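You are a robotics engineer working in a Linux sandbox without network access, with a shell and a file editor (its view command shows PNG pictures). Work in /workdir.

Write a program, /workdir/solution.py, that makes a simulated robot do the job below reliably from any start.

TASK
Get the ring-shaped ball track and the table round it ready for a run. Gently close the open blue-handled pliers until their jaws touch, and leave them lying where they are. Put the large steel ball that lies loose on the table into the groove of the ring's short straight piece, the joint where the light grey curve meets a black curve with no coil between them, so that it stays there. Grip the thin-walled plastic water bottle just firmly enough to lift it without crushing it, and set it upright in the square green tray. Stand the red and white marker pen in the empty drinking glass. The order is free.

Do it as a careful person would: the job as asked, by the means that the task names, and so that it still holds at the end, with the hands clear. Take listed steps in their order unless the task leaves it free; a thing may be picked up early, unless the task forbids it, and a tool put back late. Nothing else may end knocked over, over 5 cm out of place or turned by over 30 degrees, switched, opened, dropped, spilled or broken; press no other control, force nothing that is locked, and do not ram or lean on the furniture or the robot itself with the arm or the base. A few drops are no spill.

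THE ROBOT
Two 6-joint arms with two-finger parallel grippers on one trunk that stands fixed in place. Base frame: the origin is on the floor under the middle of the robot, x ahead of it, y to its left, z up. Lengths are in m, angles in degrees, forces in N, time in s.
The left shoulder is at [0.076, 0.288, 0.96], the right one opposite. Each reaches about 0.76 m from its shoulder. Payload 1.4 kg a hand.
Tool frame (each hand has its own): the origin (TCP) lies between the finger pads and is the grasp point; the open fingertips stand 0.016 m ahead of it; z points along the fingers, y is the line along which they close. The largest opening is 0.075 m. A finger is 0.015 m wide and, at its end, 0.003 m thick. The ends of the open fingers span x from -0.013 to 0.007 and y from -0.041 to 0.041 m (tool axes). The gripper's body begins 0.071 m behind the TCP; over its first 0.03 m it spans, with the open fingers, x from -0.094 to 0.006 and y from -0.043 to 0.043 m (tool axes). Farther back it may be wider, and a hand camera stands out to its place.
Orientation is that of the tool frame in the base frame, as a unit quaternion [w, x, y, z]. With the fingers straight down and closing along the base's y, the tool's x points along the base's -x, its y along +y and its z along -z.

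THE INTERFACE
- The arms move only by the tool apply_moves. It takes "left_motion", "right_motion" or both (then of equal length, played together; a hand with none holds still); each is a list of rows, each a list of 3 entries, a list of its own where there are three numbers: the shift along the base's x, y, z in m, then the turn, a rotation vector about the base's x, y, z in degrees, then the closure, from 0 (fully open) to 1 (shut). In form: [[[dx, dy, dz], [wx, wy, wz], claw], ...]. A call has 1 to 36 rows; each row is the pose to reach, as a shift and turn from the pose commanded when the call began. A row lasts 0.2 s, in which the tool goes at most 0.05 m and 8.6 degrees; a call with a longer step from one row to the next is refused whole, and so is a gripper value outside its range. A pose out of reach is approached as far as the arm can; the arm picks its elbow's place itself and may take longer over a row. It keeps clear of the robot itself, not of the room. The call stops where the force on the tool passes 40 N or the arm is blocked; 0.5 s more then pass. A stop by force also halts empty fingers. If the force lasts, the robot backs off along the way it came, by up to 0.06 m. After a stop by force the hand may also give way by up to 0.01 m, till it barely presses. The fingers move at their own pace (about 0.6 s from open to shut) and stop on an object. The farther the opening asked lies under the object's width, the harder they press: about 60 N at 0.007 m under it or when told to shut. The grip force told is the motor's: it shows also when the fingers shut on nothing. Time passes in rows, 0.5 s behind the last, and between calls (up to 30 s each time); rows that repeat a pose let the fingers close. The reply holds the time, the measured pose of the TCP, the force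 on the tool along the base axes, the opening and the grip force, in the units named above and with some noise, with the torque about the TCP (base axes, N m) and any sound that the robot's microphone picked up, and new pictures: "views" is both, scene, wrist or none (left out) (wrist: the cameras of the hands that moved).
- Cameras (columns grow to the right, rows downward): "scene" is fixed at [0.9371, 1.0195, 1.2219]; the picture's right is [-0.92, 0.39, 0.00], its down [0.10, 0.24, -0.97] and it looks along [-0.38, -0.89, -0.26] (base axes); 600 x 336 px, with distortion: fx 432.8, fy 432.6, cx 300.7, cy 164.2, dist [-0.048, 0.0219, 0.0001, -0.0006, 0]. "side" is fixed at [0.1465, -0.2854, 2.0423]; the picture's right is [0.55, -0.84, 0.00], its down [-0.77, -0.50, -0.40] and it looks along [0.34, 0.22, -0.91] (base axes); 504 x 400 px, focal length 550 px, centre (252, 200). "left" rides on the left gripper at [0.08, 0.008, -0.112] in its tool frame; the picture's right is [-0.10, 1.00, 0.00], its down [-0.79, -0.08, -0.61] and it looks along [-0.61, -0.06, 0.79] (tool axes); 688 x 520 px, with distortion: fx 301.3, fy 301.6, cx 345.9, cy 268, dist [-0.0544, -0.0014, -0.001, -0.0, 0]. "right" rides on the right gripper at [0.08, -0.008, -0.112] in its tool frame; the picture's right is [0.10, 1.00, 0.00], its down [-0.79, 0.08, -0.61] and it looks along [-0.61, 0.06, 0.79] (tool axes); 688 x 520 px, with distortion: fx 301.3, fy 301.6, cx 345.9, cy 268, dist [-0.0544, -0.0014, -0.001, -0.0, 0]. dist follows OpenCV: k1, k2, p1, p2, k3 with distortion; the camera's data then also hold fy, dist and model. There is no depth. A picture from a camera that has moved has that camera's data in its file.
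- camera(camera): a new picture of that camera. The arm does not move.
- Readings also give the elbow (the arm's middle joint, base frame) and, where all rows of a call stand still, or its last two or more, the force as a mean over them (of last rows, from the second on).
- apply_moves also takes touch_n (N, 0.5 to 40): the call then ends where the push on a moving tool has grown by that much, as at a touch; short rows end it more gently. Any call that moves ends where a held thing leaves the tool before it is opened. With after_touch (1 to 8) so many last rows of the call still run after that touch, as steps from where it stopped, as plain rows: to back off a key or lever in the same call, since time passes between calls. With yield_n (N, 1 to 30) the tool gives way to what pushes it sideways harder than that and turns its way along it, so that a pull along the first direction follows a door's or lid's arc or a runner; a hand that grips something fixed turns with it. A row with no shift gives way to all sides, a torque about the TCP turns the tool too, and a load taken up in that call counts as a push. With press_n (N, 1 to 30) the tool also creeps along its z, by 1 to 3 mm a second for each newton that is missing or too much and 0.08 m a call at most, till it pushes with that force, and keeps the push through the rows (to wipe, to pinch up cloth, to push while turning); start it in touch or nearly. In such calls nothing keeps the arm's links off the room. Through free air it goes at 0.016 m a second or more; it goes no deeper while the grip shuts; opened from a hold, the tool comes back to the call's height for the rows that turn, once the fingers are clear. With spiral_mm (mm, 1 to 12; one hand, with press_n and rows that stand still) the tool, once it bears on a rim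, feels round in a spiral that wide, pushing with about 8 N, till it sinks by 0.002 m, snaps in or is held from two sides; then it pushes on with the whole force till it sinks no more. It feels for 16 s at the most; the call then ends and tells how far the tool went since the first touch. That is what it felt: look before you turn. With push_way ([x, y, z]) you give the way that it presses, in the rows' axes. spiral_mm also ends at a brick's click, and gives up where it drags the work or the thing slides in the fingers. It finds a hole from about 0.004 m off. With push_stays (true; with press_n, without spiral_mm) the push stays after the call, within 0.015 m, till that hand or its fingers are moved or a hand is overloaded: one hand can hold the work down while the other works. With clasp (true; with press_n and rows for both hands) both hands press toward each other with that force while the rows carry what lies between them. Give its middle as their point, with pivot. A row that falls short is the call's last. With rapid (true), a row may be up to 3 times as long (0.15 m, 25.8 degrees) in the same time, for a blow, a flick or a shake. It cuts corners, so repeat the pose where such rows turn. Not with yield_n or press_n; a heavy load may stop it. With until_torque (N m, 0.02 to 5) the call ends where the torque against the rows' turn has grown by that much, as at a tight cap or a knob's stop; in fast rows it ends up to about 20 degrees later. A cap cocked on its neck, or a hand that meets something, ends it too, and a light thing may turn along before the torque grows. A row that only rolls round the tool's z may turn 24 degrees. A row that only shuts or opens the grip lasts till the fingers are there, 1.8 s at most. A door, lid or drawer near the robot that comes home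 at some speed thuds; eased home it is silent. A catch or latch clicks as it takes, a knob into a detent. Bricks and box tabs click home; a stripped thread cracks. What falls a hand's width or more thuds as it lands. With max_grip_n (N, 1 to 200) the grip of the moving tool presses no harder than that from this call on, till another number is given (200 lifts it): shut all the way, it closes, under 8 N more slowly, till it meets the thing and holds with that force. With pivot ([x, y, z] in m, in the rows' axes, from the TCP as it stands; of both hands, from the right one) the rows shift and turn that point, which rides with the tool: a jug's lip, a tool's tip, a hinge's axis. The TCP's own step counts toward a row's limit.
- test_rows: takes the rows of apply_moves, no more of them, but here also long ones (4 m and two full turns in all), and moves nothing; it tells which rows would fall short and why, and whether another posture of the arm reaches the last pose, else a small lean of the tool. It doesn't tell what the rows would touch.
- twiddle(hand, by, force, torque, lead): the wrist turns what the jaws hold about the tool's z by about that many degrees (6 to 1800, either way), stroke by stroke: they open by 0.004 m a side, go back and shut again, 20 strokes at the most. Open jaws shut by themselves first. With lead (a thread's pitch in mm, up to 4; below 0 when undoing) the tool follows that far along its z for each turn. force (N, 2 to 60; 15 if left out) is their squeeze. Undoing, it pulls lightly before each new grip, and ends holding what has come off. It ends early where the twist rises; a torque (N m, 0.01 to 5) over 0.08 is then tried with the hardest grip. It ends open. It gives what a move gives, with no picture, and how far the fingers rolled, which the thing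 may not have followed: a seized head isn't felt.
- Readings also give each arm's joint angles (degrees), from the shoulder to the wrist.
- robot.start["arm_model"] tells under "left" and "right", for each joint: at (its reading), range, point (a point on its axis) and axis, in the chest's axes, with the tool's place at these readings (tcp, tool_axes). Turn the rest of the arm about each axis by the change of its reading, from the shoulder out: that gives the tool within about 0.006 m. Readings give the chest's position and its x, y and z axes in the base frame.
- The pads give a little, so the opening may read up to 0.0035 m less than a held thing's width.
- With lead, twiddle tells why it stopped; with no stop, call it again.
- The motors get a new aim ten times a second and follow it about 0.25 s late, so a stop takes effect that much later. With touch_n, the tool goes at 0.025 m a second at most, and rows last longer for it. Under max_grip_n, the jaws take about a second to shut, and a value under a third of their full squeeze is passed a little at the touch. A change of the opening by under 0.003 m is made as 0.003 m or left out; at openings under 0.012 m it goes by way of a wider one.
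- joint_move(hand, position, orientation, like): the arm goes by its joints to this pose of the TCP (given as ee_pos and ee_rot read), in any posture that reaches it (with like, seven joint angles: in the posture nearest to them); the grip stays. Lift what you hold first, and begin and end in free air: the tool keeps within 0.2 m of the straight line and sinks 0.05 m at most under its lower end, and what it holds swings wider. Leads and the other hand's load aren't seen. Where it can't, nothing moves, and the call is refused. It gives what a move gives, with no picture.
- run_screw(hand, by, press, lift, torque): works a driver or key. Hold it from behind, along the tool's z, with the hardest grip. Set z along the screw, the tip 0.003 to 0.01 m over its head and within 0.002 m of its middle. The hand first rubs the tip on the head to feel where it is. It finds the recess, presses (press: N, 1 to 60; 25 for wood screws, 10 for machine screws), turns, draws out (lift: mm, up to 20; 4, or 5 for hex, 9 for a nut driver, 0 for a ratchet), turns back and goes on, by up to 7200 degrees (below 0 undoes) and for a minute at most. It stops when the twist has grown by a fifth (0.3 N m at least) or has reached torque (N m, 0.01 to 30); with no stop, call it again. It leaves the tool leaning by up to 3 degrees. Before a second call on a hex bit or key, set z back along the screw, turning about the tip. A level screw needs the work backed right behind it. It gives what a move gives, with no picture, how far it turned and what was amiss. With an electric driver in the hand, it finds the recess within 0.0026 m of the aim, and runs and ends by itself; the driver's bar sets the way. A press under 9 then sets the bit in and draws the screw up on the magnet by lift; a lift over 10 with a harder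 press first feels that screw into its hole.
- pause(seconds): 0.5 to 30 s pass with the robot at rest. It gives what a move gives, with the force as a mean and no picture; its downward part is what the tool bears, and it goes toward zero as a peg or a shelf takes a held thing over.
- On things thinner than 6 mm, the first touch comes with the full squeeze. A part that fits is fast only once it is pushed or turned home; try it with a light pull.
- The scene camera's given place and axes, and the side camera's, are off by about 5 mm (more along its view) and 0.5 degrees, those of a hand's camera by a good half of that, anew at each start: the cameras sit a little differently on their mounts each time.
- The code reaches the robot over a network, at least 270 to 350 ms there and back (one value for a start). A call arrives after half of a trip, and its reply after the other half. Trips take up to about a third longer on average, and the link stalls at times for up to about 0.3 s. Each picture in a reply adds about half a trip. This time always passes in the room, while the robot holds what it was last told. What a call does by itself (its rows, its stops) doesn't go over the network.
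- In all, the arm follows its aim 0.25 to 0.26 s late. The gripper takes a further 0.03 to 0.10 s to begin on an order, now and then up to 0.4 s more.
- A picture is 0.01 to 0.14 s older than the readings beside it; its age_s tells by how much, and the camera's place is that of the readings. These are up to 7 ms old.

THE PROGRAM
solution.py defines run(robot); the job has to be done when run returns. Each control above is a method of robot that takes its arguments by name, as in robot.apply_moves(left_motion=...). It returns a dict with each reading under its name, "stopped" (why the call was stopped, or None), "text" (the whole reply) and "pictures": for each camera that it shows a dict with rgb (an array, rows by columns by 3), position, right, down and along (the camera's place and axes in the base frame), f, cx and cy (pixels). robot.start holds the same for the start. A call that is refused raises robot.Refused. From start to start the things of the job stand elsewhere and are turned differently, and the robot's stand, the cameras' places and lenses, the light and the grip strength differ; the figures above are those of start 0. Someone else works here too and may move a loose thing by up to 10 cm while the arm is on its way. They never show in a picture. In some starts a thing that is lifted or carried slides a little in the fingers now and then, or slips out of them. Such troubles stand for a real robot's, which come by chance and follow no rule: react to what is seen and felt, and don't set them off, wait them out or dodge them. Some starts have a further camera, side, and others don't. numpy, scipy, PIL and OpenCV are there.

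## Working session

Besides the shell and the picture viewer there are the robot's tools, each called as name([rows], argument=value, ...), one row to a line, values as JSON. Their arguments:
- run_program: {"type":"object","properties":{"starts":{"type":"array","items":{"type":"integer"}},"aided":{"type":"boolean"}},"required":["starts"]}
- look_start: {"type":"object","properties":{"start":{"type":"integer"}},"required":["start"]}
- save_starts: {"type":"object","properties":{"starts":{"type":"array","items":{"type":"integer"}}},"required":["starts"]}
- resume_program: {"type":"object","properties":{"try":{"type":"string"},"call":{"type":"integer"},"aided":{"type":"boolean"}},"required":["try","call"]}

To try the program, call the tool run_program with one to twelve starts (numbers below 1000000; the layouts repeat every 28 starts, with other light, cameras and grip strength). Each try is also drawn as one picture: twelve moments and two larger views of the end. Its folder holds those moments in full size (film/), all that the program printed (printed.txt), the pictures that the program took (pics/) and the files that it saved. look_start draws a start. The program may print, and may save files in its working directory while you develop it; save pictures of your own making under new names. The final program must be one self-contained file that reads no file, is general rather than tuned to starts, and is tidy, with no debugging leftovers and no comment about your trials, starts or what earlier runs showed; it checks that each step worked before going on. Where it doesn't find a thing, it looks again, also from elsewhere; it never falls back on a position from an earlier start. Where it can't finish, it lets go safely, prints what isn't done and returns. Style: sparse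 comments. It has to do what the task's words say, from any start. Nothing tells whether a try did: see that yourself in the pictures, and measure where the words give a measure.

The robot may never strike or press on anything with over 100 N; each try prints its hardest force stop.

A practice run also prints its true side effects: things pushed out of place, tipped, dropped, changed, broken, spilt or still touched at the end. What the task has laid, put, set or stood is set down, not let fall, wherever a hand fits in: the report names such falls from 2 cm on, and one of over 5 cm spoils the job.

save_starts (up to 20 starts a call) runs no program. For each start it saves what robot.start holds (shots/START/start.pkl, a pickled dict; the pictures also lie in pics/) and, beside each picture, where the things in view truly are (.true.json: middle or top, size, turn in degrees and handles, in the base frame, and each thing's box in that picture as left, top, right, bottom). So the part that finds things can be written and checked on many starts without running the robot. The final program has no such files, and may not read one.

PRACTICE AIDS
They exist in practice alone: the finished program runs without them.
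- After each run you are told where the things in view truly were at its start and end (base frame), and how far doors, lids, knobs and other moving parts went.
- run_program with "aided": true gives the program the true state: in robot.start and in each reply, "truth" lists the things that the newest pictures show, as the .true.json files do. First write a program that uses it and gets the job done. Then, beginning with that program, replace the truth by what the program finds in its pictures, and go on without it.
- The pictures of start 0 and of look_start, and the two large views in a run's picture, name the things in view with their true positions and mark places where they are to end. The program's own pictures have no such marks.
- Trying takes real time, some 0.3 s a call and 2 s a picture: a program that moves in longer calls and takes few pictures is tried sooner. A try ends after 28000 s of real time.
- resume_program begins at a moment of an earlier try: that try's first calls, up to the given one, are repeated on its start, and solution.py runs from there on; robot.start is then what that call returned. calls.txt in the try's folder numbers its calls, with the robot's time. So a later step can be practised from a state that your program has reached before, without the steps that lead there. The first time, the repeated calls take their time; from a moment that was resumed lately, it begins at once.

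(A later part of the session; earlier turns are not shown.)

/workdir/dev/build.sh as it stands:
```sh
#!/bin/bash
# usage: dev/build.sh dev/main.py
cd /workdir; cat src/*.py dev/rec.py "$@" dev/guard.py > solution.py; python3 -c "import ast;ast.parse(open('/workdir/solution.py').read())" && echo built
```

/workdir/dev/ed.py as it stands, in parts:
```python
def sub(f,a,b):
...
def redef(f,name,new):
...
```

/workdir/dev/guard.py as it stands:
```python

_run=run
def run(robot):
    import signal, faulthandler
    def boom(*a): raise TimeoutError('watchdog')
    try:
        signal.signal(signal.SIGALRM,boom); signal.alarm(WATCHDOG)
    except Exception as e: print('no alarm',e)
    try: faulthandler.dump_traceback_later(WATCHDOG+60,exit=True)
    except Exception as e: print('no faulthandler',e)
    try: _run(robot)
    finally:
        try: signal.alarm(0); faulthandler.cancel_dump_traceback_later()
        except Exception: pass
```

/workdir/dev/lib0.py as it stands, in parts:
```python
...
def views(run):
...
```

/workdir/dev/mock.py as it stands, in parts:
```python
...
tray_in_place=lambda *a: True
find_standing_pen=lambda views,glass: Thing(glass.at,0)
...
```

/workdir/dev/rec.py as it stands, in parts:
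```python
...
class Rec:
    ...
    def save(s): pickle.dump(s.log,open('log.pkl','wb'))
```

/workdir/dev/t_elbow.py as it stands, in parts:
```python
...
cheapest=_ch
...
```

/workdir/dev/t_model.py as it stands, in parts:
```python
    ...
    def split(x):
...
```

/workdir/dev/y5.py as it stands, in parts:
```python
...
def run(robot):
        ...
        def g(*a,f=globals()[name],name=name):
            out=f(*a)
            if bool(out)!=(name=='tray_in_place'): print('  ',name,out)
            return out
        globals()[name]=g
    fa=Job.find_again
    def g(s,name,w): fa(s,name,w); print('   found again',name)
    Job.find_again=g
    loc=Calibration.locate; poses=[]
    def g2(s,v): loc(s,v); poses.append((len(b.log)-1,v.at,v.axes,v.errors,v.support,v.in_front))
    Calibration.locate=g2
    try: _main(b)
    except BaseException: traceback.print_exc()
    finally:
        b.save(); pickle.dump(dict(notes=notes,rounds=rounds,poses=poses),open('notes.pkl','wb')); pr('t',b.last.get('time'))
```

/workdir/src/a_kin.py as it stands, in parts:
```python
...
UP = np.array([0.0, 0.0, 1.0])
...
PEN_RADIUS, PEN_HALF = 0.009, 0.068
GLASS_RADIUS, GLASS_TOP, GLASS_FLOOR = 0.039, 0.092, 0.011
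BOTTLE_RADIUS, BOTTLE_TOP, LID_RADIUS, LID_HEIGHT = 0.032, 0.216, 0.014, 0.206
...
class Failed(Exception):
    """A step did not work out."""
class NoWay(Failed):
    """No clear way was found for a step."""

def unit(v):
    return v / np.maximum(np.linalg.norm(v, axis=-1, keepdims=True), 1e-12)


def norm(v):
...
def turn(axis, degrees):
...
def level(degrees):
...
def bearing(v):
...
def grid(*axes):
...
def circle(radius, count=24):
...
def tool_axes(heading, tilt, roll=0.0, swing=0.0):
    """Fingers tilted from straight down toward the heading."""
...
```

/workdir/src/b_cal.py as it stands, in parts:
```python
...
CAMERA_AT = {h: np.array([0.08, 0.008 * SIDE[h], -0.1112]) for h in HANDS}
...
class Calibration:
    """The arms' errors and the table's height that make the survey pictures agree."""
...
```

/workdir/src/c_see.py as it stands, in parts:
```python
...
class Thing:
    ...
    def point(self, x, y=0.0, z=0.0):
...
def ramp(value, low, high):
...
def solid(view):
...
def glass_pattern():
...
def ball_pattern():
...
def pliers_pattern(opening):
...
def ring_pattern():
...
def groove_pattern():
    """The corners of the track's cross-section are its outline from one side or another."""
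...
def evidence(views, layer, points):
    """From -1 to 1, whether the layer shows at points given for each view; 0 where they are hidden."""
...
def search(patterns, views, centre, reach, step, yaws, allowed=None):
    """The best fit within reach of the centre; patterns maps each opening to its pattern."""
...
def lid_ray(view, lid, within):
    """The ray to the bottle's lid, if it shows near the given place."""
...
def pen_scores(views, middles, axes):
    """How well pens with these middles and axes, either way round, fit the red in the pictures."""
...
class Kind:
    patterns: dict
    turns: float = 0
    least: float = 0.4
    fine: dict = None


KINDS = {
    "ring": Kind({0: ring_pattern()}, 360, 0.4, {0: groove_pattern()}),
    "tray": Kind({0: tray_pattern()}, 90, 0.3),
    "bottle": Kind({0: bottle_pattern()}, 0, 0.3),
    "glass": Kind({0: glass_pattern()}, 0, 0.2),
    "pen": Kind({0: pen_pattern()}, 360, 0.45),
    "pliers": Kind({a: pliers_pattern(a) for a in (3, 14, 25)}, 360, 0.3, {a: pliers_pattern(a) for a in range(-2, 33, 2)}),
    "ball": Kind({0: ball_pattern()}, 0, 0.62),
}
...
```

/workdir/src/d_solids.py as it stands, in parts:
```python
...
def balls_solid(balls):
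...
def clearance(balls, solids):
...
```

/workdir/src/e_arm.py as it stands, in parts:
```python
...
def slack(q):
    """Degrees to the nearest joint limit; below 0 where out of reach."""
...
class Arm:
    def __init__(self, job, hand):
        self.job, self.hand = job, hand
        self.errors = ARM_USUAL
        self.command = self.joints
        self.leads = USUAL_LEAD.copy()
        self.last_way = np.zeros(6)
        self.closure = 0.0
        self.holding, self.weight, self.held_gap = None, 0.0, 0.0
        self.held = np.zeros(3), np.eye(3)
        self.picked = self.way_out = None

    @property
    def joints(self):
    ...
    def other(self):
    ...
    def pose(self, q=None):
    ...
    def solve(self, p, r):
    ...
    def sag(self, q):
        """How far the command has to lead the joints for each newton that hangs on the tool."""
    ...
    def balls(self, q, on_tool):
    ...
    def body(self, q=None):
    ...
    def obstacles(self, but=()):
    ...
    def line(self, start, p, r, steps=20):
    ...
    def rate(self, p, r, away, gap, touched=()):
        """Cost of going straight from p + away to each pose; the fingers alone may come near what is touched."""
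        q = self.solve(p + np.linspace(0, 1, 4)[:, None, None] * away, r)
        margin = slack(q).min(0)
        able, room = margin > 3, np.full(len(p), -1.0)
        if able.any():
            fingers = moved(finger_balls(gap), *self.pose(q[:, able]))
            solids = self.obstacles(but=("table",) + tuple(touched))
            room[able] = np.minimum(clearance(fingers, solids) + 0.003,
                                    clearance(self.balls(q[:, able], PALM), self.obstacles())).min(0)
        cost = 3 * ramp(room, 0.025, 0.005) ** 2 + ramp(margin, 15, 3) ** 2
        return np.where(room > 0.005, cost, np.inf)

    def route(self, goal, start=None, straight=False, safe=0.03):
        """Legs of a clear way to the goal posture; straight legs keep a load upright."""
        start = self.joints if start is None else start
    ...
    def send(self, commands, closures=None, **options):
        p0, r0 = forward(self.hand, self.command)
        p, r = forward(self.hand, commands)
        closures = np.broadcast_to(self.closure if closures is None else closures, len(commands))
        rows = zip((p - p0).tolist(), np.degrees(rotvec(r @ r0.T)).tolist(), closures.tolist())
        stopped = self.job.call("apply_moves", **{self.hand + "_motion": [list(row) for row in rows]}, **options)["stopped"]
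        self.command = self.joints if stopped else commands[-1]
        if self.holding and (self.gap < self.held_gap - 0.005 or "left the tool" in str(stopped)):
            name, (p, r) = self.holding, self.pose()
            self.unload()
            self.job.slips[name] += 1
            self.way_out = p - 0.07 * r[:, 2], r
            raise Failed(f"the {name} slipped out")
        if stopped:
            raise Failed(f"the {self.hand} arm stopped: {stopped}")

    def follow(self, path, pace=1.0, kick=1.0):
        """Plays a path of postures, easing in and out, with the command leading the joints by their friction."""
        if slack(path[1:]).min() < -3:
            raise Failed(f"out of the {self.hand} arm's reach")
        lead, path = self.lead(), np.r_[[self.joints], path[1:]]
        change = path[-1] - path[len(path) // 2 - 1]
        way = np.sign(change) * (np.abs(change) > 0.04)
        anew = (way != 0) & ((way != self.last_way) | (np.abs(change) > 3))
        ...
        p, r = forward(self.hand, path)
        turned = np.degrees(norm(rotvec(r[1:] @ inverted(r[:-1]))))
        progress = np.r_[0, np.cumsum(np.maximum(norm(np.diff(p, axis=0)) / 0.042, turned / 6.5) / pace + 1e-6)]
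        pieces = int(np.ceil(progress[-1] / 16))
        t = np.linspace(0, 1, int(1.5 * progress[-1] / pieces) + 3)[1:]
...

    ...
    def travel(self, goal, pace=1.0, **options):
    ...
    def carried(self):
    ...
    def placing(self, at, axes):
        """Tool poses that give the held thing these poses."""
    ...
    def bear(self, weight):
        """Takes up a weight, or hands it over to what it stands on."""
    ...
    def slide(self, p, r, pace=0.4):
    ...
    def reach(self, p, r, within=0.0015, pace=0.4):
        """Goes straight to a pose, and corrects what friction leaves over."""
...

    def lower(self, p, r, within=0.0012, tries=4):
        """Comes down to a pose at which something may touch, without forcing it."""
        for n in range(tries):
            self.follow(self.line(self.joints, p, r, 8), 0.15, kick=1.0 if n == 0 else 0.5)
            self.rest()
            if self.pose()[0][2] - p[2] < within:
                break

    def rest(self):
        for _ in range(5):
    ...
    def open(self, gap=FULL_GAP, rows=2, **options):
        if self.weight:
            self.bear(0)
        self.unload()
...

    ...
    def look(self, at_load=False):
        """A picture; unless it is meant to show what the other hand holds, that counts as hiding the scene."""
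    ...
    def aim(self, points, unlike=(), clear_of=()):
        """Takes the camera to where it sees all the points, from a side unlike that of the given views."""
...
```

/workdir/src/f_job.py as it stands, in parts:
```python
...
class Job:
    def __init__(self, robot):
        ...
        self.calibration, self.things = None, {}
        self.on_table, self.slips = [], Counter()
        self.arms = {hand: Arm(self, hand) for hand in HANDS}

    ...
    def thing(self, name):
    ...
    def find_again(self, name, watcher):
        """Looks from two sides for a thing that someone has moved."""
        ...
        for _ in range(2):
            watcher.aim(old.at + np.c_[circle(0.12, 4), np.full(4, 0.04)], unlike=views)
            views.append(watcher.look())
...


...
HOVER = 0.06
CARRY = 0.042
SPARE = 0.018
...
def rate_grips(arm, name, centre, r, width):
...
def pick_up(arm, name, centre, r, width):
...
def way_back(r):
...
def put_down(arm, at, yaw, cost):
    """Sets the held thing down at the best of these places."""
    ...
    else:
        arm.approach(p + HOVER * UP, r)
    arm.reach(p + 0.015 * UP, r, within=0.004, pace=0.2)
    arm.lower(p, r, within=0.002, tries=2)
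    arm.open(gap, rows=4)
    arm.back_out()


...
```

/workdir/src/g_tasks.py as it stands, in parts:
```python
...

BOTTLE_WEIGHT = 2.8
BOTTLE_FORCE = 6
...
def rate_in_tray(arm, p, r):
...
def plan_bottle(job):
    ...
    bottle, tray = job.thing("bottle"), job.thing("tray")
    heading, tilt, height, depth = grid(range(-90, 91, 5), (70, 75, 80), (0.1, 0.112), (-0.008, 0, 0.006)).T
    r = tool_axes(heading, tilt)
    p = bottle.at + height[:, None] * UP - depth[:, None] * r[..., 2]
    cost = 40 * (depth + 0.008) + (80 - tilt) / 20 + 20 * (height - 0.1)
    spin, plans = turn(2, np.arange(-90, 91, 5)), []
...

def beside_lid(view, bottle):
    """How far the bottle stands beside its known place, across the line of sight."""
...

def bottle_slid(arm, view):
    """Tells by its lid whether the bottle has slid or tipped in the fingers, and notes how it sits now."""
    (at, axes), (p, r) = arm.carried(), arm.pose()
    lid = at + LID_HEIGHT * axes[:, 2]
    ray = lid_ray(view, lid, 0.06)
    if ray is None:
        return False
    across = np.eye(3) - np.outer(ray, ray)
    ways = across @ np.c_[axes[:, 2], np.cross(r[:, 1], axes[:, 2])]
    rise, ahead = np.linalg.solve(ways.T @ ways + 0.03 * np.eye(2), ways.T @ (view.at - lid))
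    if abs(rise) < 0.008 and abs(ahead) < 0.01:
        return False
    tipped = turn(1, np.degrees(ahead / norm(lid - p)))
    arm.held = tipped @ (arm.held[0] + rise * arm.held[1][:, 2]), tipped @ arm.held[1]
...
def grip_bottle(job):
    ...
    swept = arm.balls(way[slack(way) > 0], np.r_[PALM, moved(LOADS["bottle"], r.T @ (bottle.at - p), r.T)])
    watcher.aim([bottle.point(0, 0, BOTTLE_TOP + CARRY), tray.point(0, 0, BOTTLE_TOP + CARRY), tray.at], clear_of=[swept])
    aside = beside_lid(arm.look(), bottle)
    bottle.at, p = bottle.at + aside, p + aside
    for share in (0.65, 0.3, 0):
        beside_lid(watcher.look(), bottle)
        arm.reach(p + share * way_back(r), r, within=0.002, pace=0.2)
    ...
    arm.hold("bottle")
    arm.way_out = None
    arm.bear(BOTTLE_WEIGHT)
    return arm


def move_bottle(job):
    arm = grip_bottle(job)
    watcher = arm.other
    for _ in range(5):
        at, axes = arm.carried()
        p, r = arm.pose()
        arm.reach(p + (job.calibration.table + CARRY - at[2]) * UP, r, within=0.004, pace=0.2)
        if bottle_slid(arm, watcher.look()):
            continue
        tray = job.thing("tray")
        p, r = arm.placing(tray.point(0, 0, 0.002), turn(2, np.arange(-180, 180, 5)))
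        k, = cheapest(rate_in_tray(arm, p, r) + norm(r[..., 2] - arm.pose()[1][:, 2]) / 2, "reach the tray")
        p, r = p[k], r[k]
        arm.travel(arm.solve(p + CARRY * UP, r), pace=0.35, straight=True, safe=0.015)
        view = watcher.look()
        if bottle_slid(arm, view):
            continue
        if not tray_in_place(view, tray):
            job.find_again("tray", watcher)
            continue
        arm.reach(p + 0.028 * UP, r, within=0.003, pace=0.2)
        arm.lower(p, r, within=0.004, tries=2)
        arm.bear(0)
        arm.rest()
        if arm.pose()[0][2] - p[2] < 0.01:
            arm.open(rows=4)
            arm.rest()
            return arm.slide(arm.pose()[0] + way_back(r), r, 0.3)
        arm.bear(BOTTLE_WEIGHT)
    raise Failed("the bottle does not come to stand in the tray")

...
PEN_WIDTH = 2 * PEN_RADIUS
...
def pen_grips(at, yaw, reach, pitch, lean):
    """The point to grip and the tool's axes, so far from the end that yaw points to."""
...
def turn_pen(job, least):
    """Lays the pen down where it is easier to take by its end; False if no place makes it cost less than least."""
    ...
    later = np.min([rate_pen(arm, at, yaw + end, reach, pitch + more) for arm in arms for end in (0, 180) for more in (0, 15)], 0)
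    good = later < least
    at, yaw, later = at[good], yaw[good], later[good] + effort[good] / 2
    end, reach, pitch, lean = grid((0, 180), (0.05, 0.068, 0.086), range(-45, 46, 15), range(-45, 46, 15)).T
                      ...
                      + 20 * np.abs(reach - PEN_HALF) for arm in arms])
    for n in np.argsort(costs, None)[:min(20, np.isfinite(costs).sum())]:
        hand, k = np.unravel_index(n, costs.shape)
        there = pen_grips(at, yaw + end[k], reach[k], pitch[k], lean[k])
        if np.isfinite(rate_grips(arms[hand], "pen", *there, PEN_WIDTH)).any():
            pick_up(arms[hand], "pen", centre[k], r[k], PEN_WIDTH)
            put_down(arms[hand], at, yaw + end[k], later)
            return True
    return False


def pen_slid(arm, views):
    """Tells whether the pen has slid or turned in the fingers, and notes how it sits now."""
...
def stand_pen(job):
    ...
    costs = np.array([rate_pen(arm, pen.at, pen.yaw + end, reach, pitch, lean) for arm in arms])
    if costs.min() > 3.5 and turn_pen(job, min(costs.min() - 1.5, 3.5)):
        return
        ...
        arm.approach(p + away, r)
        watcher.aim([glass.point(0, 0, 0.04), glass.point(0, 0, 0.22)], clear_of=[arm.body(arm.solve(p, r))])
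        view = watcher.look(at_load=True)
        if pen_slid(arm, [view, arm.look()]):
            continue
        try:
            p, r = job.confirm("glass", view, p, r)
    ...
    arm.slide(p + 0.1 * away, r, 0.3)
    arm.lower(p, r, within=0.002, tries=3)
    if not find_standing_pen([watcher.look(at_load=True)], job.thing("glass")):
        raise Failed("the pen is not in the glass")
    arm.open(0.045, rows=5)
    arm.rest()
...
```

View /tmp/a.png

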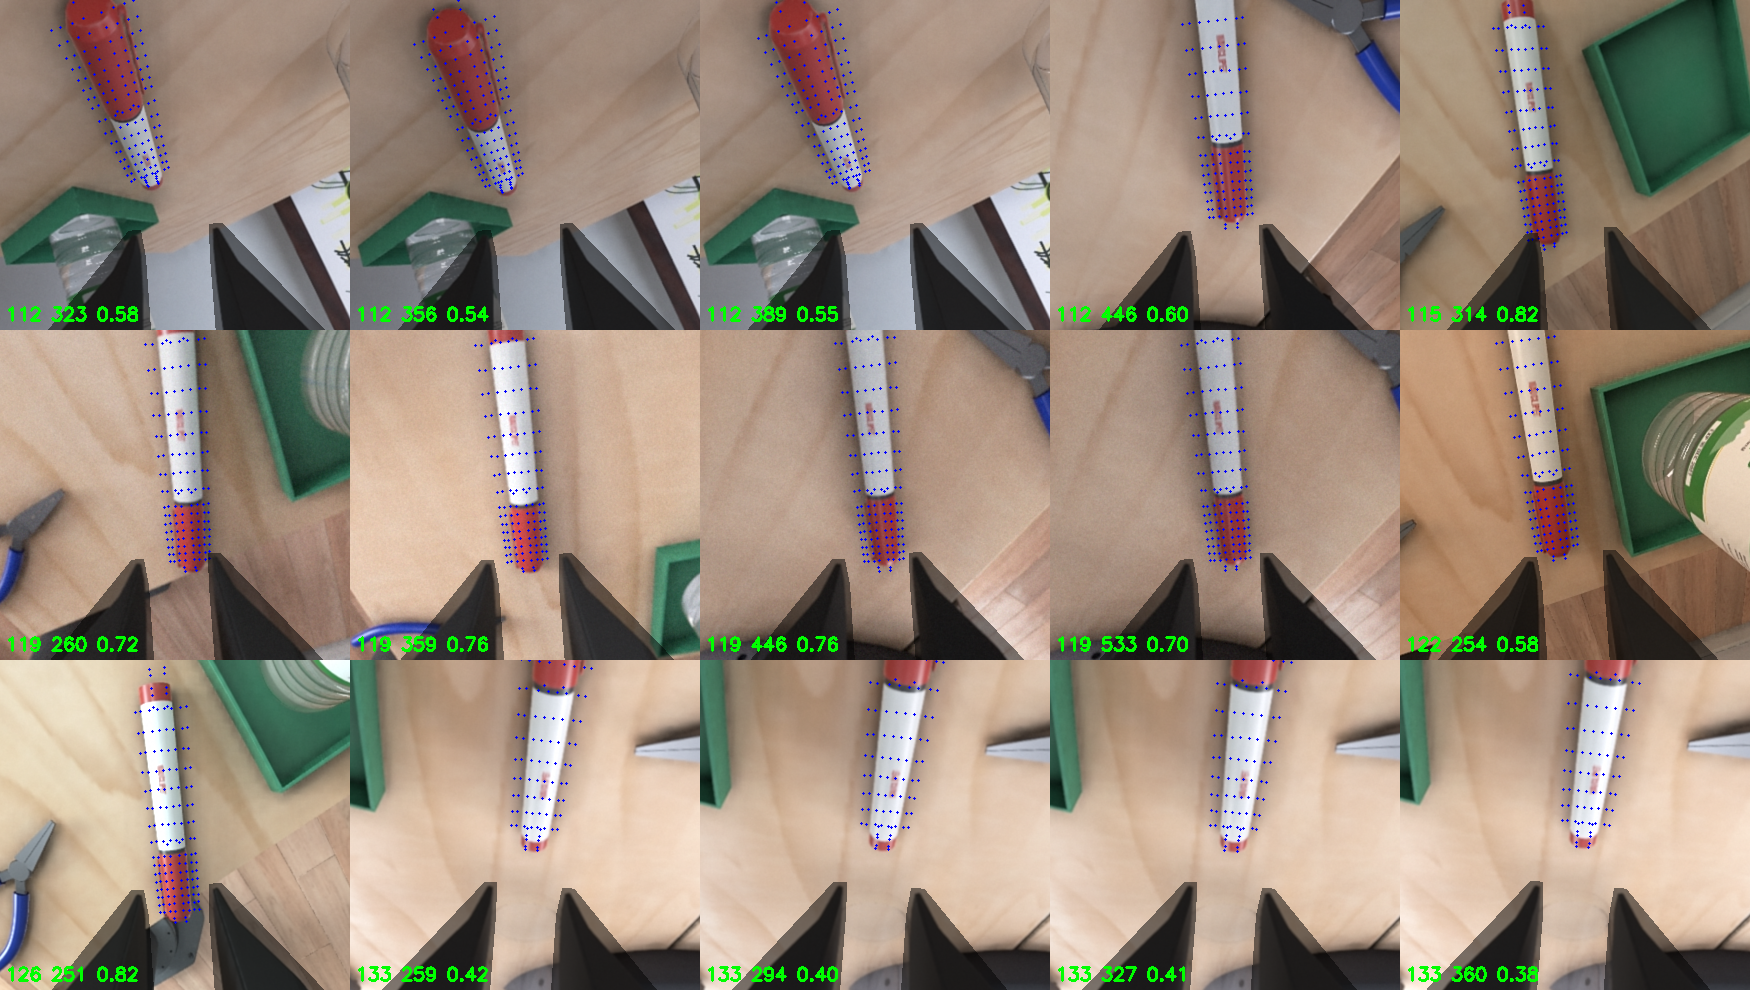

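```bash
cd /workdir; cp -r src /tmp/src_015; cat dev/ed.py; cat > /tmp/e1.py <<'E'
exec(open('/workdir/dev/ed.py').read())
sub('src/a_kin.py','''def unit(v):''','''class Blocked(Failed):
    """The arm stayed too far from its command, which the robot then gave up."""


def unit(v):''')

# ---- seeing
sub('src/c_see.py','''    least: float = 0.4
    fine: dict = None
''','''    least: float = 0.4
    least_close: float = 0.3
    fine: dict = None
''')
sub('src/c_see.py','''    "ring": Kind({0: ring_pattern()}, 360, 0.4, {0: groove_pattern()}),''','''    "ring": Kind({0: ring_pattern()}, 360, 0.4, fine={0: groove_pattern()}),''')
sub('src/c_see.py','''Kind({0: glass_pattern()}, 0, 0.2),''','''Kind({0: glass_pattern()}, 0, 0.2, 0.2),''')
sub('src/c_see.py','''360, 0.3, {a: pliers_pattern(a) for a in range(-2, 33, 2)}),''','''360, 0.3,
                   fine={a: pliers_pattern(a) for a in range(-2, 33, 2)}),''')
sub('src/c_see.py','''Kind({0: ball_pattern()}, 0, 0.62),''','''Kind({0: ball_pattern()}, 0, 0.62, 0.55),''')
open('/workdir/src/c_see.py','a').write('''

def find_close(name, view, old):
    """A thing as a close view shows it near its known place, if it does."""
    kind = KINDS[name]
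    yaws = old.yaw + (np.arange(-8, 8.1, 1) if kind.turns else np.zeros(1))
    new = search(kind.fine or kind.patterns, [view], old.at, 0.012, 0.0008, yaws)
    if name == "pen":  # its ends may lie outside the picture
        new.at -= level(new.yaw) * ((new.at - old.at) @ level(new.yaw))
    return new if new.score > kind.least_close else None
''')

# ---- arm
sub('src/e_arm.py','''        self.picked = self.way_out = None
''','''        self.picked = self.way_out = None
        self.stopped_at = []
''')
sub('src/e_arm.py','''        cost = 3 * ramp(room, 0.025, 0.005) ** 2 + ramp(margin, 15, 3) ** 2
''','''        cost = 3 * ramp(room, 0.025, 0.005) ** 2 + ramp(margin, 15, 3) ** 2
        # With a straight elbow or a wide swing, the joints' friction reads as a large force.
        cost += 4 * ramp(q[0, :, 2], 70, 25) ** 2 + 2 * ramp(np.abs(q[0, :, 4]), 45, 75) ** 2
        cost += sum(3 * ramp(np.abs(q - bad).max(-1).min(0), 20, 5) for bad in self.stopped_at)
''')
sub('src/e_arm.py','''        self.command = self.joints if stopped else commands[-1]
        if self.holding and (self.gap < self.held_gap - 0.005 or "left the tool" in str(stopped)):''','''        lost, blocked = "left the tool" in str(stopped), "blocked" in str(stopped)
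        self.command = self.joints if stopped else commands[-1]
        if stopped:
            self.last_way = np.zeros(6)
        if self.holding and (lost or self.gap < self.held_gap - 0.005):''')
sub('src/e_arm.py','''        if stopped:
            raise Failed(f"the {self.hand} arm stopped: {stopped}")
''','''        if blocked and self.weight:  # the arm has sagged since the stop
            self.command = commands[-1] - self.weight * self.sag(self.joints)
        elif stopped and not lost:
            self.stopped_at.append(self.joints)
        if stopped and not lost:
            raise (Blocked if blocked else Failed)(f"the {self.hand} arm {stopped}")
''')
sub('src/e_arm.py','''        progress = np.r_[0, np.cumsum(np.maximum(norm(np.diff(p, axis=0)) / 0.042, turned / 6.5) / pace + 1e-6)]
''','''        steps = np.max([norm(np.diff(p, axis=0)) / 0.042, turned / 6.5, np.abs(np.diff(path, axis=0)).max(1) / 8], 0)
        progress = np.r_[0, np.cumsum(steps / pace + 1e-6)]
''')
redef('src/e_arm.py','bear','''    def hand_over(self):
        """Leaves the weight to what the held thing stands on."""
        weight, self.weight = self.weight, 0.0
        self.send(np.linspace(self.command, self.command - weight * self.sag(self.joints), 13)[1:])
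''')
redef('src/e_arm.py','lower','''    def lower(self, p, r, within=0.0012, tries=4):
        """Comes down to a pose at which something may touch, without forcing it."""
        with suppress(Blocked):
            for n in range(tries):
                self.follow(self.line(self.joints, p, r, 8), 0.15, kick=1.0 if n == 0 else 0.5)
                self.rest()
                if self.pose()[0][2] - p[2] < within:
                    break
''')
sub('src/e_arm.py','self.bear(0)','self.hand_over()')
redef('src/e_arm.py','aim','''    def aim(self, points, elevation, unlike=(), clear_of=()):
        """Takes the camera to where it sees all the points, from a side unlike that of the given views."""
        points = np.array(points)
        target = points.mean(0)
        heading, tilt, roll, distance = grid(range(0, 360, 20), range(5, 70, 12), range(0, 360, 30), (0.25, 0.32, 0.42, 0.55)).T
        r = tool_axes(heading, tilt, roll)
        eyes = target - distance[:, None] * (r @ unit(np.array([-0.27, 0, 1])))
        q = self.solve(eyes - r @ CAMERA_AT[self.hand], r)
        q, eyes, r = (values[slack(q) > 5] for values in (q, eyes, r))
        rays = unit(points - eyes[:, None])
        seen = rays @ r
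        off_picture = ramp(np.abs(seen[..., 0] + 0.26), 0.2, 0.32) + ramp(np.abs(seen[..., 1]), 0.45, 0.65)
        sights = np.linspace(eyes[:, None], points - 0.05 * rays, 10, axis=2)
        in_the_way = [balls_solid(balls.reshape(-1, 4)) for balls in clear_of]
        opaque = in_the_way + self.job.solids(but=set(self.job.things) - {"bottle"} | {"table"})
        in_sight = np.min([solid(sights).min(-1) for solid in opaque + [balls_solid(self.other.body())]], 0)
        cost = np.mean(9 * off_picture + 5 * ramp(in_sight, 0.025, -0.005), 1) + 2 * norm(eyes - target)
        cost += ((np.degrees(np.arcsin(unit(eyes - target)[:, 2])) - elevation) / 15) ** 2
        cost += 0.002 * np.abs(q - self.joints).max(-1)
        for view in unlike:
            cost += 2 * ramp(norm(unit(eyes - target) - unit(view.at - target)), 0.6, 0)
        solids = self.obstacles() + in_the_way
        for k in np.argsort(cost):
            if clearance(self.body(q[k]), solids) > 0.04:
                return self.travel(q[k])
        raise NoWay(f"no viewpoint for the {self.hand} camera")
''')

# ---- job
sub('src/f_job.py','self.on_table, self.slips = [], Counter()','self.on_table, self.doubted, self.slips = [], {}, Counter()')
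redef('src/f_job.py','confirm','''    def doubt(self, name):
        """Whether a thing that does not show may have been moved; not so where it was missed and then found again."""
        at, before = self.thing(name).at, self.doubted.get(name, np.inf)
        self.doubted[name] = at
        return norm(at - before) > 0.01

    def confirm(self, name, view, p, r):
        """Finds a thing anew near its known place, and moves a pose along with it."""
        old = self.thing(name)
        new = find_close(name, view, old)
        if not new and self.doubt(name):
            raise Failed(f"no {name} at the known place")
        new = self.things[name] = new or old
        turned = turn(2, new.yaw - old.yaw)
        return new.at + turned @ (p - old.at), turned @ r
''')
sub('src/f_job.py','np.full(4, 0.04)], unlike=views)','np.full(4, 0.04)], 58, unlike=views)')
sub('src/f_job.py','CARRY = 0.042','CARRY = 0.045')
sub('src/f_job.py','''    arm.reach(p + 0.015 * UP, r, within=0.004, pace=0.2)
    arm.lower(p, r, within=0.002, tries=2)
''','''    with suppress(Blocked):
        arm.reach(p + 0.015 * UP, r, within=0.004, pace=0.2)
    arm.lower(p, r, within=0.002, tries=2)
''')

# ---- bottle
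sub('src/g_tasks.py','BOTTLE_WEIGHT = 2.8','BOTTLE_WEIGHT = 3.1')
redef('src/g_tasks.py','beside_lid','''def beside_lid(job, view):
    """How far the bottle stands beside its known place, across the line of sight."""
    lid = job.thing("bottle").point(0, 0, LID_HEIGHT)
    ray = lid_ray(view, lid, 0.016)
    if ray is None:
        if evidence([view], yellow, [lid[None, None]]).item() < 0 and job.doubt("bottle"):
            raise Failed("no bottle at the known place")
        return np.zeros(3)
    across = unit(np.cross(ray, UP))
    return across * ((view.at - lid) @ across)
''')
redef('src/g_tasks.py','bottle_slid','''def bottle_slid(arm, view):
    """Tells by its lid whether the bottle has slid down in the fingers, and notes how it sits now."""
    at, axes = arm.carried()
    lid = at + LID_HEIGHT * axes[:, 2]
    ray = lid_ray(view, lid, 0.04)
    if ray is None:
        return False
    across = UP - ray * ray[2]
    drop = (lid - view.at) @ across / across[2]
    if drop > 0.011:
        arm.held = arm.held[0] - drop * arm.held[1][:, 2], arm.held[1]
    return drop > 0.011
''')
sub('src/g_tasks.py','''tray.point(0, 0, BOTTLE_TOP + CARRY), tray.at], clear_of=[swept])
    aside = beside_lid(arm.look(), bottle)''','''tray.point(0, 0, BOTTLE_TOP + CARRY), tray.at], 33, clear_of=[swept])
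    aside = beside_lid(job, arm.look())''')
sub('src/g_tasks.py','beside_lid(watcher.look(), bottle)','beside_lid(job, watcher.look())')
sub('src/g_tasks.py','''    arm.way_out = None
    arm.bear(BOTTLE_WEIGHT)
    return arm
''','''    arm.way_out = None
    return arm


def lift_bottle(arm):
    """Lifts it to carrying height; away from the tray, the hand also draws back a little, which eases the arm."""
    job, (at, axes) = arm.job, arm.carried()
    p, r = arm.placing(np.r_[at[:2], job.calibration.table + CARRY], turn(2, bearing(axes[:, 0])))
    arm.weight = BOTTLE_WEIGHT
    if p[2] - arm.pose()[0][2] > 0.01:
        arm.slide(p + 0.25 * way_back(r) * (norm(at - job.thing("tray").at) > 0.07), r, 0.2)


def bottle_to_tray(arm):
    """Brings the bottle down into the tray; returns the hand's pose there, or None if it has to start over."""
    job, watcher, tray = arm.job, arm.other, arm.job.thing("tray")
    lift_bottle(arm)
    if bottle_slid(arm, watcher.look()):
        return None
    p, r = arm.placing(tray.point(0, 0, 0.002), turn(2, np.arange(-180, 180, 5)))
    k, = cheapest(rate_in_tray(arm, p, r) + norm(r[..., 2] - arm.pose()[1][:, 2]) / 2, "reach the tray")
    p, r = p[k], r[k]
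    arm.travel(arm.solve(p + CARRY * UP, r), pace=0.35, straight=True, safe=0.015)
    view = watcher.look()
    if bottle_slid(arm, view):
        return None
    if not tray_in_place(view, tray) and job.doubt("tray"):
        return job.find_again("tray", watcher)
    with suppress(Blocked):
        arm.reach(p + 0.028 * UP, r, within=0.003, pace=0.2)
        arm.lower(p, r, within=0.004, tries=2)
    arm.hand_over()
    arm.rest()
    return (p, r) if arm.pose()[0][2] - p[2] < 0.011 and norm((arm.pose()[0] - p)[:2]) < 0.02 else None
''')
redef('src/g_tasks.py','move_bottle','''def move_bottle(job):
    arm = grip_bottle(job)
    for _ in range(6):
        with suppress(Blocked):
            if pose := bottle_to_tray(arm):
                break
    else:
        raise Failed("the bottle does not come to stand in the tray")
    arm.open(rows=4)
    arm.rest()
    arm.slide(arm.pose()[0] + way_back(pose[1]), pose[1], 0.3)
''')

# ---- pen
redef('src/g_tasks.py','pen_slid','''def pen_slid(arm, view):
    """Tells whether the pen has turned in the fingers by more than a picture's error, and notes how it sits now."""
    along, aside, angle = grid(np.linspace(-0.012, 0.024, 10), np.linspace(-0.009, 0.009, 7), range(-45, 46, 3)).T
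    (at, axes), (p, r), spin = arm.held, arm.pose(), turn(1, angle)
    middles = np.einsum("nij,nj->ni", spin, at + PEN_RADIUS * axes[:, 2] + along[:, None] * axes[:, 0])
    lengthwise = spin @ axes[:, 0] @ r.T
    scores = pen_scores([view], p + middles @ r.T + aside[:, None] * unit(np.cross(lengthwise, p - view.at)), lengthwise)
    if scores.max() < max(0.3, scores[np.abs(angle) < 8].max() + 0.12):
        return False
    arm.held = spin[scores.argmax()] @ at, spin[scores.argmax()] @ axes
    return True
''')
sub('src/g_tasks.py','''        watcher.aim([glass.point(0, 0, 0.04), glass.point(0, 0, 0.22)], clear_of=[arm.body(arm.solve(p, r))])
        view = watcher.look(at_load=True)
        if pen_slid(arm, [view, arm.look()]):
            continue
''','''        rim = glass.at + np.c_[circle(GLASS_RADIUS, 3), np.full(3, GLASS_TOP)]
        watcher.aim(np.r_[rim, [glass.point(0, 0, 0.25)]], 48, clear_of=[arm.body(arm.solve(p, r))])
        arm.look()  # refits the arm's errors for this posture
        arm.reach(p + 0.95 * away, r, within=0.003)
        view = watcher.look(at_load=True)
        if pen_slid(arm, view):
            continue
''')
sub('src/g_tasks.py','''    arm.lower(p, r, within=0.002, tries=3)
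    if not find_standing_pen([watcher.look(at_load=True)], job.thing("glass")):
        raise Failed("the pen is not in the glass")
''','''    arm.lower(p, r, within=0.003, tries=2)
    if arm.pose()[0][2] - p[2] > 0.035:
        raise Failed("the pen does not go into the glass")
''')
E
python3 /tmp/e1.py && sed -i 's/^beside_lid=.*/beside_lid=lambda j,v: np.zeros(3)/' dev/mock.py && OMP_NUM_THREADS=1 python3 dev/t_elbow.py | cut -c1-150
```

```text
def sub(f,a,b):
    p='/workdir/src/'+f; s=open(p).read(); assert s.count(a)==1,(f,s.count(a),a[:60]); open(p,'w').write(s.replace(a,b))
def redef(f,name,new):
    import re
    p='/workdir/src/'+f; s=open(p).read(); m=re.search(r'^( *)def '+name+r'\(',s,re.M); ind=m.group(1)
    e=re.compile(r'\n+(?= {0,%d}\S)'%len(ind)).search(s,s.index('\n',m.end())); end=e.start() if e else len(s.rstrip())
    open(p,'w').write(s[:m.start()]+new.strip('\n')+s[end:])Traceback (most recent call last):
  File "/tmp/e1.py", line 2, in <module>
    sub('src/a_kin.py','''def unit(v):''','''class Blocked(Failed):
    ~~~^^^^^^^^^^^^^^^^^^^^^^^^^^^^^^^^^^^^^^^^^^^^^^^^^^^^^^^^^^^^
        """The arm stayed too far from its command, which the robot then gave up."""
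        ^^^^^^^^^^^^^^^^^^^^^^^^^^^^^^^^^^^^^^^^^^^^^^^^^^^^^^^^^^^^^^^^^^^^^^^^^^^^
    
    
    
    
    def unit(v):''')
    ^^^^^^^^^^^^^^^^
  File "<string>", line 2, in sub
FileNotFoundError: [Errno 2] No such file or directory: '/workdir/src/src/a_kin.py'
```

```bash
cd /workdir; sed -i "s#sub('src/#sub('#; s#redef('src/#redef('#" /tmp/e1.py; python3 /tmp/e1.py && sed -i 's/^beside_lid=.*/beside_lid=lambda j,v: np.zeros(3)/' dev/mock.py && OMP_NUM_THREADS=1 python3 dev/t_elbow.py | cut -c1-150
```

```text
0 r [ 0.74 -0.22] tray [ 0.6  -0.16] q [  1.  61.  75. -37.  23.   4.] at tray [ 41. 120. -62.  15.] best elbow 82
1 r [ 0.74 -0.23] tray [ 0.57 -0.2 ] q [ -2.  63.  71. -33.  36.   7.] at tray [ 38. 127. -64.  33.] best elbow 84
2 r [ 0.67 -0.21] tray [ 0.53 -0.16] q [ -2.  54.  91. -41.  46.  11.] at tray [ 36. 132. -65.  40.] best elbow 106
3 r [ 0.8  -0.12] tray [ 0.64 -0.2 ] q [13. 80. 32. -8.  2.  0.] at tray [ 41. 112. -49.   7.] best elbow 41
4 r [ 0.75 -0.04] tray [ 0.6  -0.16] q [ 25.  73.  51. -24. -19.  -4.] at tray [ 40. 122. -63. -13.] best elbow 55
5 r [ 0.75 -0.1 ] tray [ 0.57 -0.13] q [ 10.  72.  53. -24.  30.   6.] at tray [ 40. 123. -62.  29.] best elbow 66
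6 r [ 0.75 -0.08] tray [ 0.64 -0.2 ] q [ 17.  67.  59. -22.   3.   1.] at tray [ 41. 112. -48.  13.] best elbow 64
7 r [ 0.78 -0.12] tray [ 0.57 -0.13] q [  9.  73.  50. -24.  20.   4.] at tray [ 38. 126. -64.  23.] best elbow 56
8 r [ 0.69 -0.02] tray [ 0.57 -0.13] q [ 28.  60.  72. -28. -17.  -5.] at tray [ 35. 126. -56. -12.] best elbow 78
9 r [ 0.72 -0.1 ] tray [ 0.53 -0.16] q [  9.  65.  68. -31.  35.   7.] at tray [ 36. 132. -65.  40.] best elbow 81
10 r [ 0.63 -0.1 ] tray [ 0.53 -0.16] q [ 24.  45. 104. -44. -19.  -5.] at tray [ 29. 137. -61. -16.] best elbow 109
11 r [ 0.77 -0.15] tray [ 0.6  -0.16] q [ 11.  66.  61. -23.   4.   1.] at tray [ 37. 120. -53.   1.] best elbow 65
12 r [ 0.74 -0.1 ] tray [ 0.64 -0.2 ] q [ 21.  67.  65. -32. -20.  -4.] at tray [ 44. 113. -58.  -7.] best elbow 71
13 r [ 0.78 -0.2 ] tray [ 0.6  -0.16] q [  3.  70.  57. -27.  21.   4.] at tray [ 41. 120. -62.  15.] best elbow 65
14 r [ 0.74 -0.14] tray [ 0.57 -0.13] q [  7.  64.  69. -33.  27.   5.] at tray [ 39. 125. -64.  22.] best elbow 78
15 r [ 0.72 -0.13] tray [ 0.57 -0.13] q [  7.  63.  71. -34.  32.   6.] at tray [ 40. 123. -62.  29.] best elbow 82
16 l [0.75 0.02] tray [ 0.57 -0.13] q [-17.  77.  42. -20. -23.  -4.] at tray [ 56.  86. -42. -25.] best elbow 46
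17 r [ 0.81 -0.18] tray [ 0.6  -0.16] q [  5.  82.  32. -14.  19.   4.] at tray [ 40. 121. -62.  15.] best elbow 40
18 r [ 0.74 -0.13] tray [ 0.6  -0.16] q [ 11.  61.  70. -27.  14.   4.] at tray [ 38. 119. -52.  14.] best elbow 76
19 r [ 0.77 -0.15] tray [ 0.57 -0.2 ] q [ 12.  67.  59. -22.  -2.  -1.] at tray [ 32. 131. -59.  -2.] best elbow 63
20 r [ 0.72 -0.03] tray [ 0.6  -0.16] q [ 19.  66.  61. -22.  16.   4.] at tray [ 39. 116. -49.  27.] best elbow 68
21 r [0.77 0.  ] tray [ 0.6  -0.16] q [ 24.  88.  21. -10.  -4.  -1.] at tray [ 40. 122. -63.   8.] best elbow 22
22 r [ 0.8  -0.26] tray [ 0.6  -0.23] q [  2.  73.  45. -15.   3.   1.] at tray [ 36. 124. -55.  -3.] best elbow 51
23 r [ 0.81 -0.23] tray [ 0.6  -0.23] q [  3.  77.  37. -10.  12.   3.] at tray [ 36. 123. -55.  11.] best elbow 47
24 r [ 0.79 -0.21] tray [ 0.57 -0.2 ] q [  2.  72.  54. -26.  23.   4.] at tray [ 36. 130. -66.  26.] best elbow 60
25 r [ 0.77 -0.25] tray [ 0.64 -0.2 ] q [ -2.  69.  58. -28.  26.   5.] at tray [ 45. 111. -56.  20.] best elbow 69
26 r [ 0.75 -0.1 ] tray [ 0.53 -0.16] q [ 10.  71.  54. -25.  29.   6.] at tray [ 35. 134. -68.  34.] best elbow 67
27 r [ 0.75 -0.07] tray [ 0.6  -0.16] q [ 18.  67.  59. -22.   2.   0.] at tray [ 37. 120. -53.   8.] best elbow 64
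```

```bash
cd /workdir; python3 - <<'E'
exec(open('/workdir/dev/ed.py').read())
sub('g_tasks.py','(70, 75, 80), (0.1, 0.112), (-0.008, 0, 0.006))','(70, 75, 80, 85), (0.1, 0.112), (-0.008, 0, 0.005, 0.01))')
sub('g_tasks.py','cost = 40 * (depth + 0.008) + (80 - tilt) / 20 + 20 * (height - 0.1)','cost = 40 * (depth + 0.008) + 2 * (depth > 0.008) + np.abs(tilt - 80) / 20 + 20 * (height - 0.1)')
E
(OMP_NUM_THREADS=1 timeout 550 python3 dev/mock.py $(seq 0 13) > /tmp/m1.txt 2>&1 &  OMP_NUM_THREADS=1 timeout 550 python3 dev/mock.py $(seq 14 27) > /tmp/m2.txt 2>&1; wait); cat /tmp/m1.txt /tmp/m2.txt | cut -c1-200
```

```text
0 close_plier r0.7 0s | seat_ball l1.9 1s | move_bottle 0.6 0.0 2s | stand_pen 6.9 1s | stand_pen l2.1 1.2 1s | all done calls 152
1 close_plier r0.0 0s | seat_ball l1.5 1s | move_bottle 0.6 0.0 2s | stand_pen r1.0 0.5 4s | all done calls 117
2 close_plier r0.0 0s | seat_ball l0.8 2s | move_bottle 0.6 0.0 2s | stand_pen r1.2 0.1 3s | all done calls 129
3 close_plier r0.8 0s | seat_ball l2.7 1s | move_bottle 4.2 0.1 1s | stand_pen l4.4 0.5 3s | all done calls 116
4 close_plier r0.8 0s | seat_ball l2.3 1s | move_bottle 1.6 0.0 2s | stand_pen r0.7 0.1 3s | all done calls 123
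5 close_plier l0.3 0s | seat_ball l1.0 1s | move_bottle 1.2 0.0 2s | stand_pen r2.1 0.1 3s | all done calls 117
6 close_plier r0.8 0s | seat_ball l2.8 1s | move_bottle 1.3 0.0 2s | stand_pen r2.0 0.1 3s | all done calls 121
7 close_plier l0.3 0s | seat_ball l1.0 1s | move_bottle 1.6 0.0 2s | stand_pen l1.4 0.1 2s | all done calls 128
8 close_plier l0.3 0s | seat_ball l1.0 2s | move_bottle 1.1 0.0 3s | stand_pen r0.2 0.1 4s | all done calls 120
9 close_plier r0.0 0s | seat_ball l0.7 2s | move_bottle 0.6 0.0 2s | stand_pen r0.7 0.1 4s | all done calls 121
10 close_plier r0.0 0s | seat_ball l1.8 1s | move_bottle 1.1 0.0 3s | stand_pen l1.9 0.1 4s | all done calls 124
11 close_plier r0.7 0s | seat_ball l1.9 1s | move_bottle 1.2 0.1 2s | stand_pen l4.9 1.5 1s | all done calls 134
12 close_plier r0.8 0s | seat_ball l3.0 0s | move_bottle 0.7 0.0 2s | stand_pen r0.4 0.2 3s | all done calls 124
13 close_plier r0.7 0s | seat_ball l1.9 1s | move_bottle 0.9 0.0 2s | stand_pen r0.7 0.4 2s | all done calls 122
14 close_plier l0.3 0s | seat_ball l1.3 1s | move_bottle 0.6 0.0 2s | stand_pen l1.2 0.2 2s | all done calls 118
15 close_plier l0.3 0s | seat_ball l1.5 1s | move_bottle 0.6 0.0 2s | stand_pen l1.4 0.1 3s | all done calls 123
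16 close_plier l0.4 0s | seat_ball l2.6 1s | move_bottle 3.5 0.3 3s | stand_pen l1.1 0.1 4s | all done calls 118
17 close_plier r0.7 0s | seat_ball l1.7 1s | move_bottle 4.0 0.1 1s | stand_pen r2.6 0.6 2s | all done calls 124
18 close_plier r0.7 0s | seat_ball l1.9 1s | move_bottle 1.1 0.0 2s | stand_pen 1s | stand the pen in the glass: no way to bring the pen to the glass | stand_pen 1s | stand the pen in the glass: no wa
19 close_plier r0.0 0s | seat_ball l1.9 1s | move_bottle 1.3 0.0 2s | stand_pen r0.3 0.1 3s | all done calls 117
20 close_plier l0.7 0s | seat_ball l2.2 1s | move_bottle 1.3 0.0 2s | stand_pen 1.6 5s | stand_pen l0.8 0.1 4s | all done calls 153
21 close_plier r0.7 0s | seat_ball l2.2 1s | move_bottle 6.4 0.5 1s | stand_pen l2.0 0.1 3s | all done calls 119
22 close_plier r0.1 0s | seat_ball l2.3 1s | move_bottle 2.3 0.0 1s | stand_pen r2.4 0.7 4s | all done calls 118
23 close_plier r0.2 0s | seat_ball l2.1 1s | move_bottle 3.6 0.1 2s | stand_pen 2.1 2s | stand_pen r0.9 0.2 2s | all done calls 148
24 close_plier r0.0 0s | seat_ball l2.0 1s | move_bottle 1.4 0.1 2s | stand_pen l2.2 0.1 4s | all done calls 114
25 close_plier r0.8 0s | seat_ball l2.9 1s | move_bottle 0.9 0.0 2s | stand_pen r2.6 0.7 3s | all done calls 121
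26 close_plier r0.1 0s | seat_ball l2.0 1s | move_bottle 1.1 0.0 2s | stand_pen l1.2 0.1 4s | all done calls 117
27 close_plier r0.7 0s | seat_ball l2.9 1s | move_bottle 1.3 0.0 2s | stand_pen l2.0 0.1 4s | all done calls 123
```

```bash
cd /workdir; python3 - <<'E'
exec(open('/workdir/dev/ed.py').read())
sub('g_tasks.py','''    for n in np.argsort(costs, None)[:min(20, np.isfinite(costs).sum())]:
        hand, k = np.unravel_index(n, costs.shape)
        there = pen_grips(at, yaw + end[k], reach[k], pitch[k], lean[k])
        if np.isfinite(rate_grips(arms[hand], "pen", *there, PEN_WIDTH)).any():
            pick_up(arms[hand], "pen", centre[k], r[k], PEN_WIDTH)
            put_down(arms[hand], at, yaw + end[k], later)
            return True
    return False
''','''    totals = np.full(costs.shape, np.inf)
    for hand, k in zip(*np.unravel_index(np.argsort(costs, None)[:30], costs.shape)):
        there = pen_grips(at, yaw + end[k], reach[k], pitch[k], lean[k])
        totals[hand, k] = costs[hand, k] + np.min(later + rate_grips(arms[hand], "pen", *there, PEN_WIDTH), initial=np.inf)
    if totals.min() == np.inf:
        return False
    hand, k = cheapest(totals, "turn the pen")
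    pick_up(arms[hand], "pen", centre[k], r[k], PEN_WIDTH)
    put_down(arms[hand], at, yaw + end[k], later)
    return True
''')
sub('g_tasks.py','''    good = later < least
''','''    good = np.argsort(later + effort / 2)[:min(300, np.sum(later < least))]
''')
sub('g_tasks.py','turn_pen(job, min(costs.min() - 1.5, 3.5))','turn_pen(job, costs.min() - 1.5)')
sub('g_tasks.py','if costs.min() > 3.5 and','if costs.min() > 4 and')
E
OMP_NUM_THREADS=1 timeout 550 python3 dev/mock.py 0 3 11 18 20 23 | cut -c1-250
```

```text
0 close_plier r0.7 0s | seat_ball l1.9 1s | move_bottle 0.6 0.0 2s | stand_pen l7.5 4.7 1s | stand_pen l2.2 1.0 1s | all done calls 150
3 close_plier r0.8 0s | seat_ball l2.7 1s | move_bottle 4.2 0.1 2s | stand_pen l4.4 0.5 3s | all done calls 116
11 close_plier r0.7 0s | seat_ball l1.9 1s | move_bottle 1.2 0.1 2s | stand_pen l4.9 1.5 1s | all done calls 134
18 close_plier r0.7 0s | seat_ball l1.9 1s | move_bottle 1.1 0.0 2s | stand_pen l7.6 6.0 1s | stand_pen l3.3 1.8 1s | all done calls 149
20 close_plier l0.7 0s | seat_ball l2.2 1s | move_bottle 1.3 0.0 2s | stand_pen r3.1 1.6 6s | stand_pen l0.8 0.1 4s | all done calls 153
23 close_plier r0.2 0s | seat_ball l2.1 1s | move_bottle 3.6 0.1 2s | stand_pen r2.7 1.6 3s | stand_pen r0.9 0.2 2s | all done calls 148
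```

```bash
cd /workdir; python3 - <<'E'
s=open('dev/y5.py').read()
s=s.replace("    loc=Calibration.locate;","""    db=Job.doubt
    def g3(s,name): out=db(s,name); print('   doubt',name,out); return out
    Job.doubt=g3
    loc=Calibration.locate;""")
s=s.replace("        b.save();","        pr('stops',[(k,d['stopped'].split(': ')[1][4:16]) for k,d in enumerate(b.log) if d.get('stopped')])\n        b.save();")
open('dev/y5.py','w').write(s)
E
dev/build.sh dev/y5.py
```

```text
built
```

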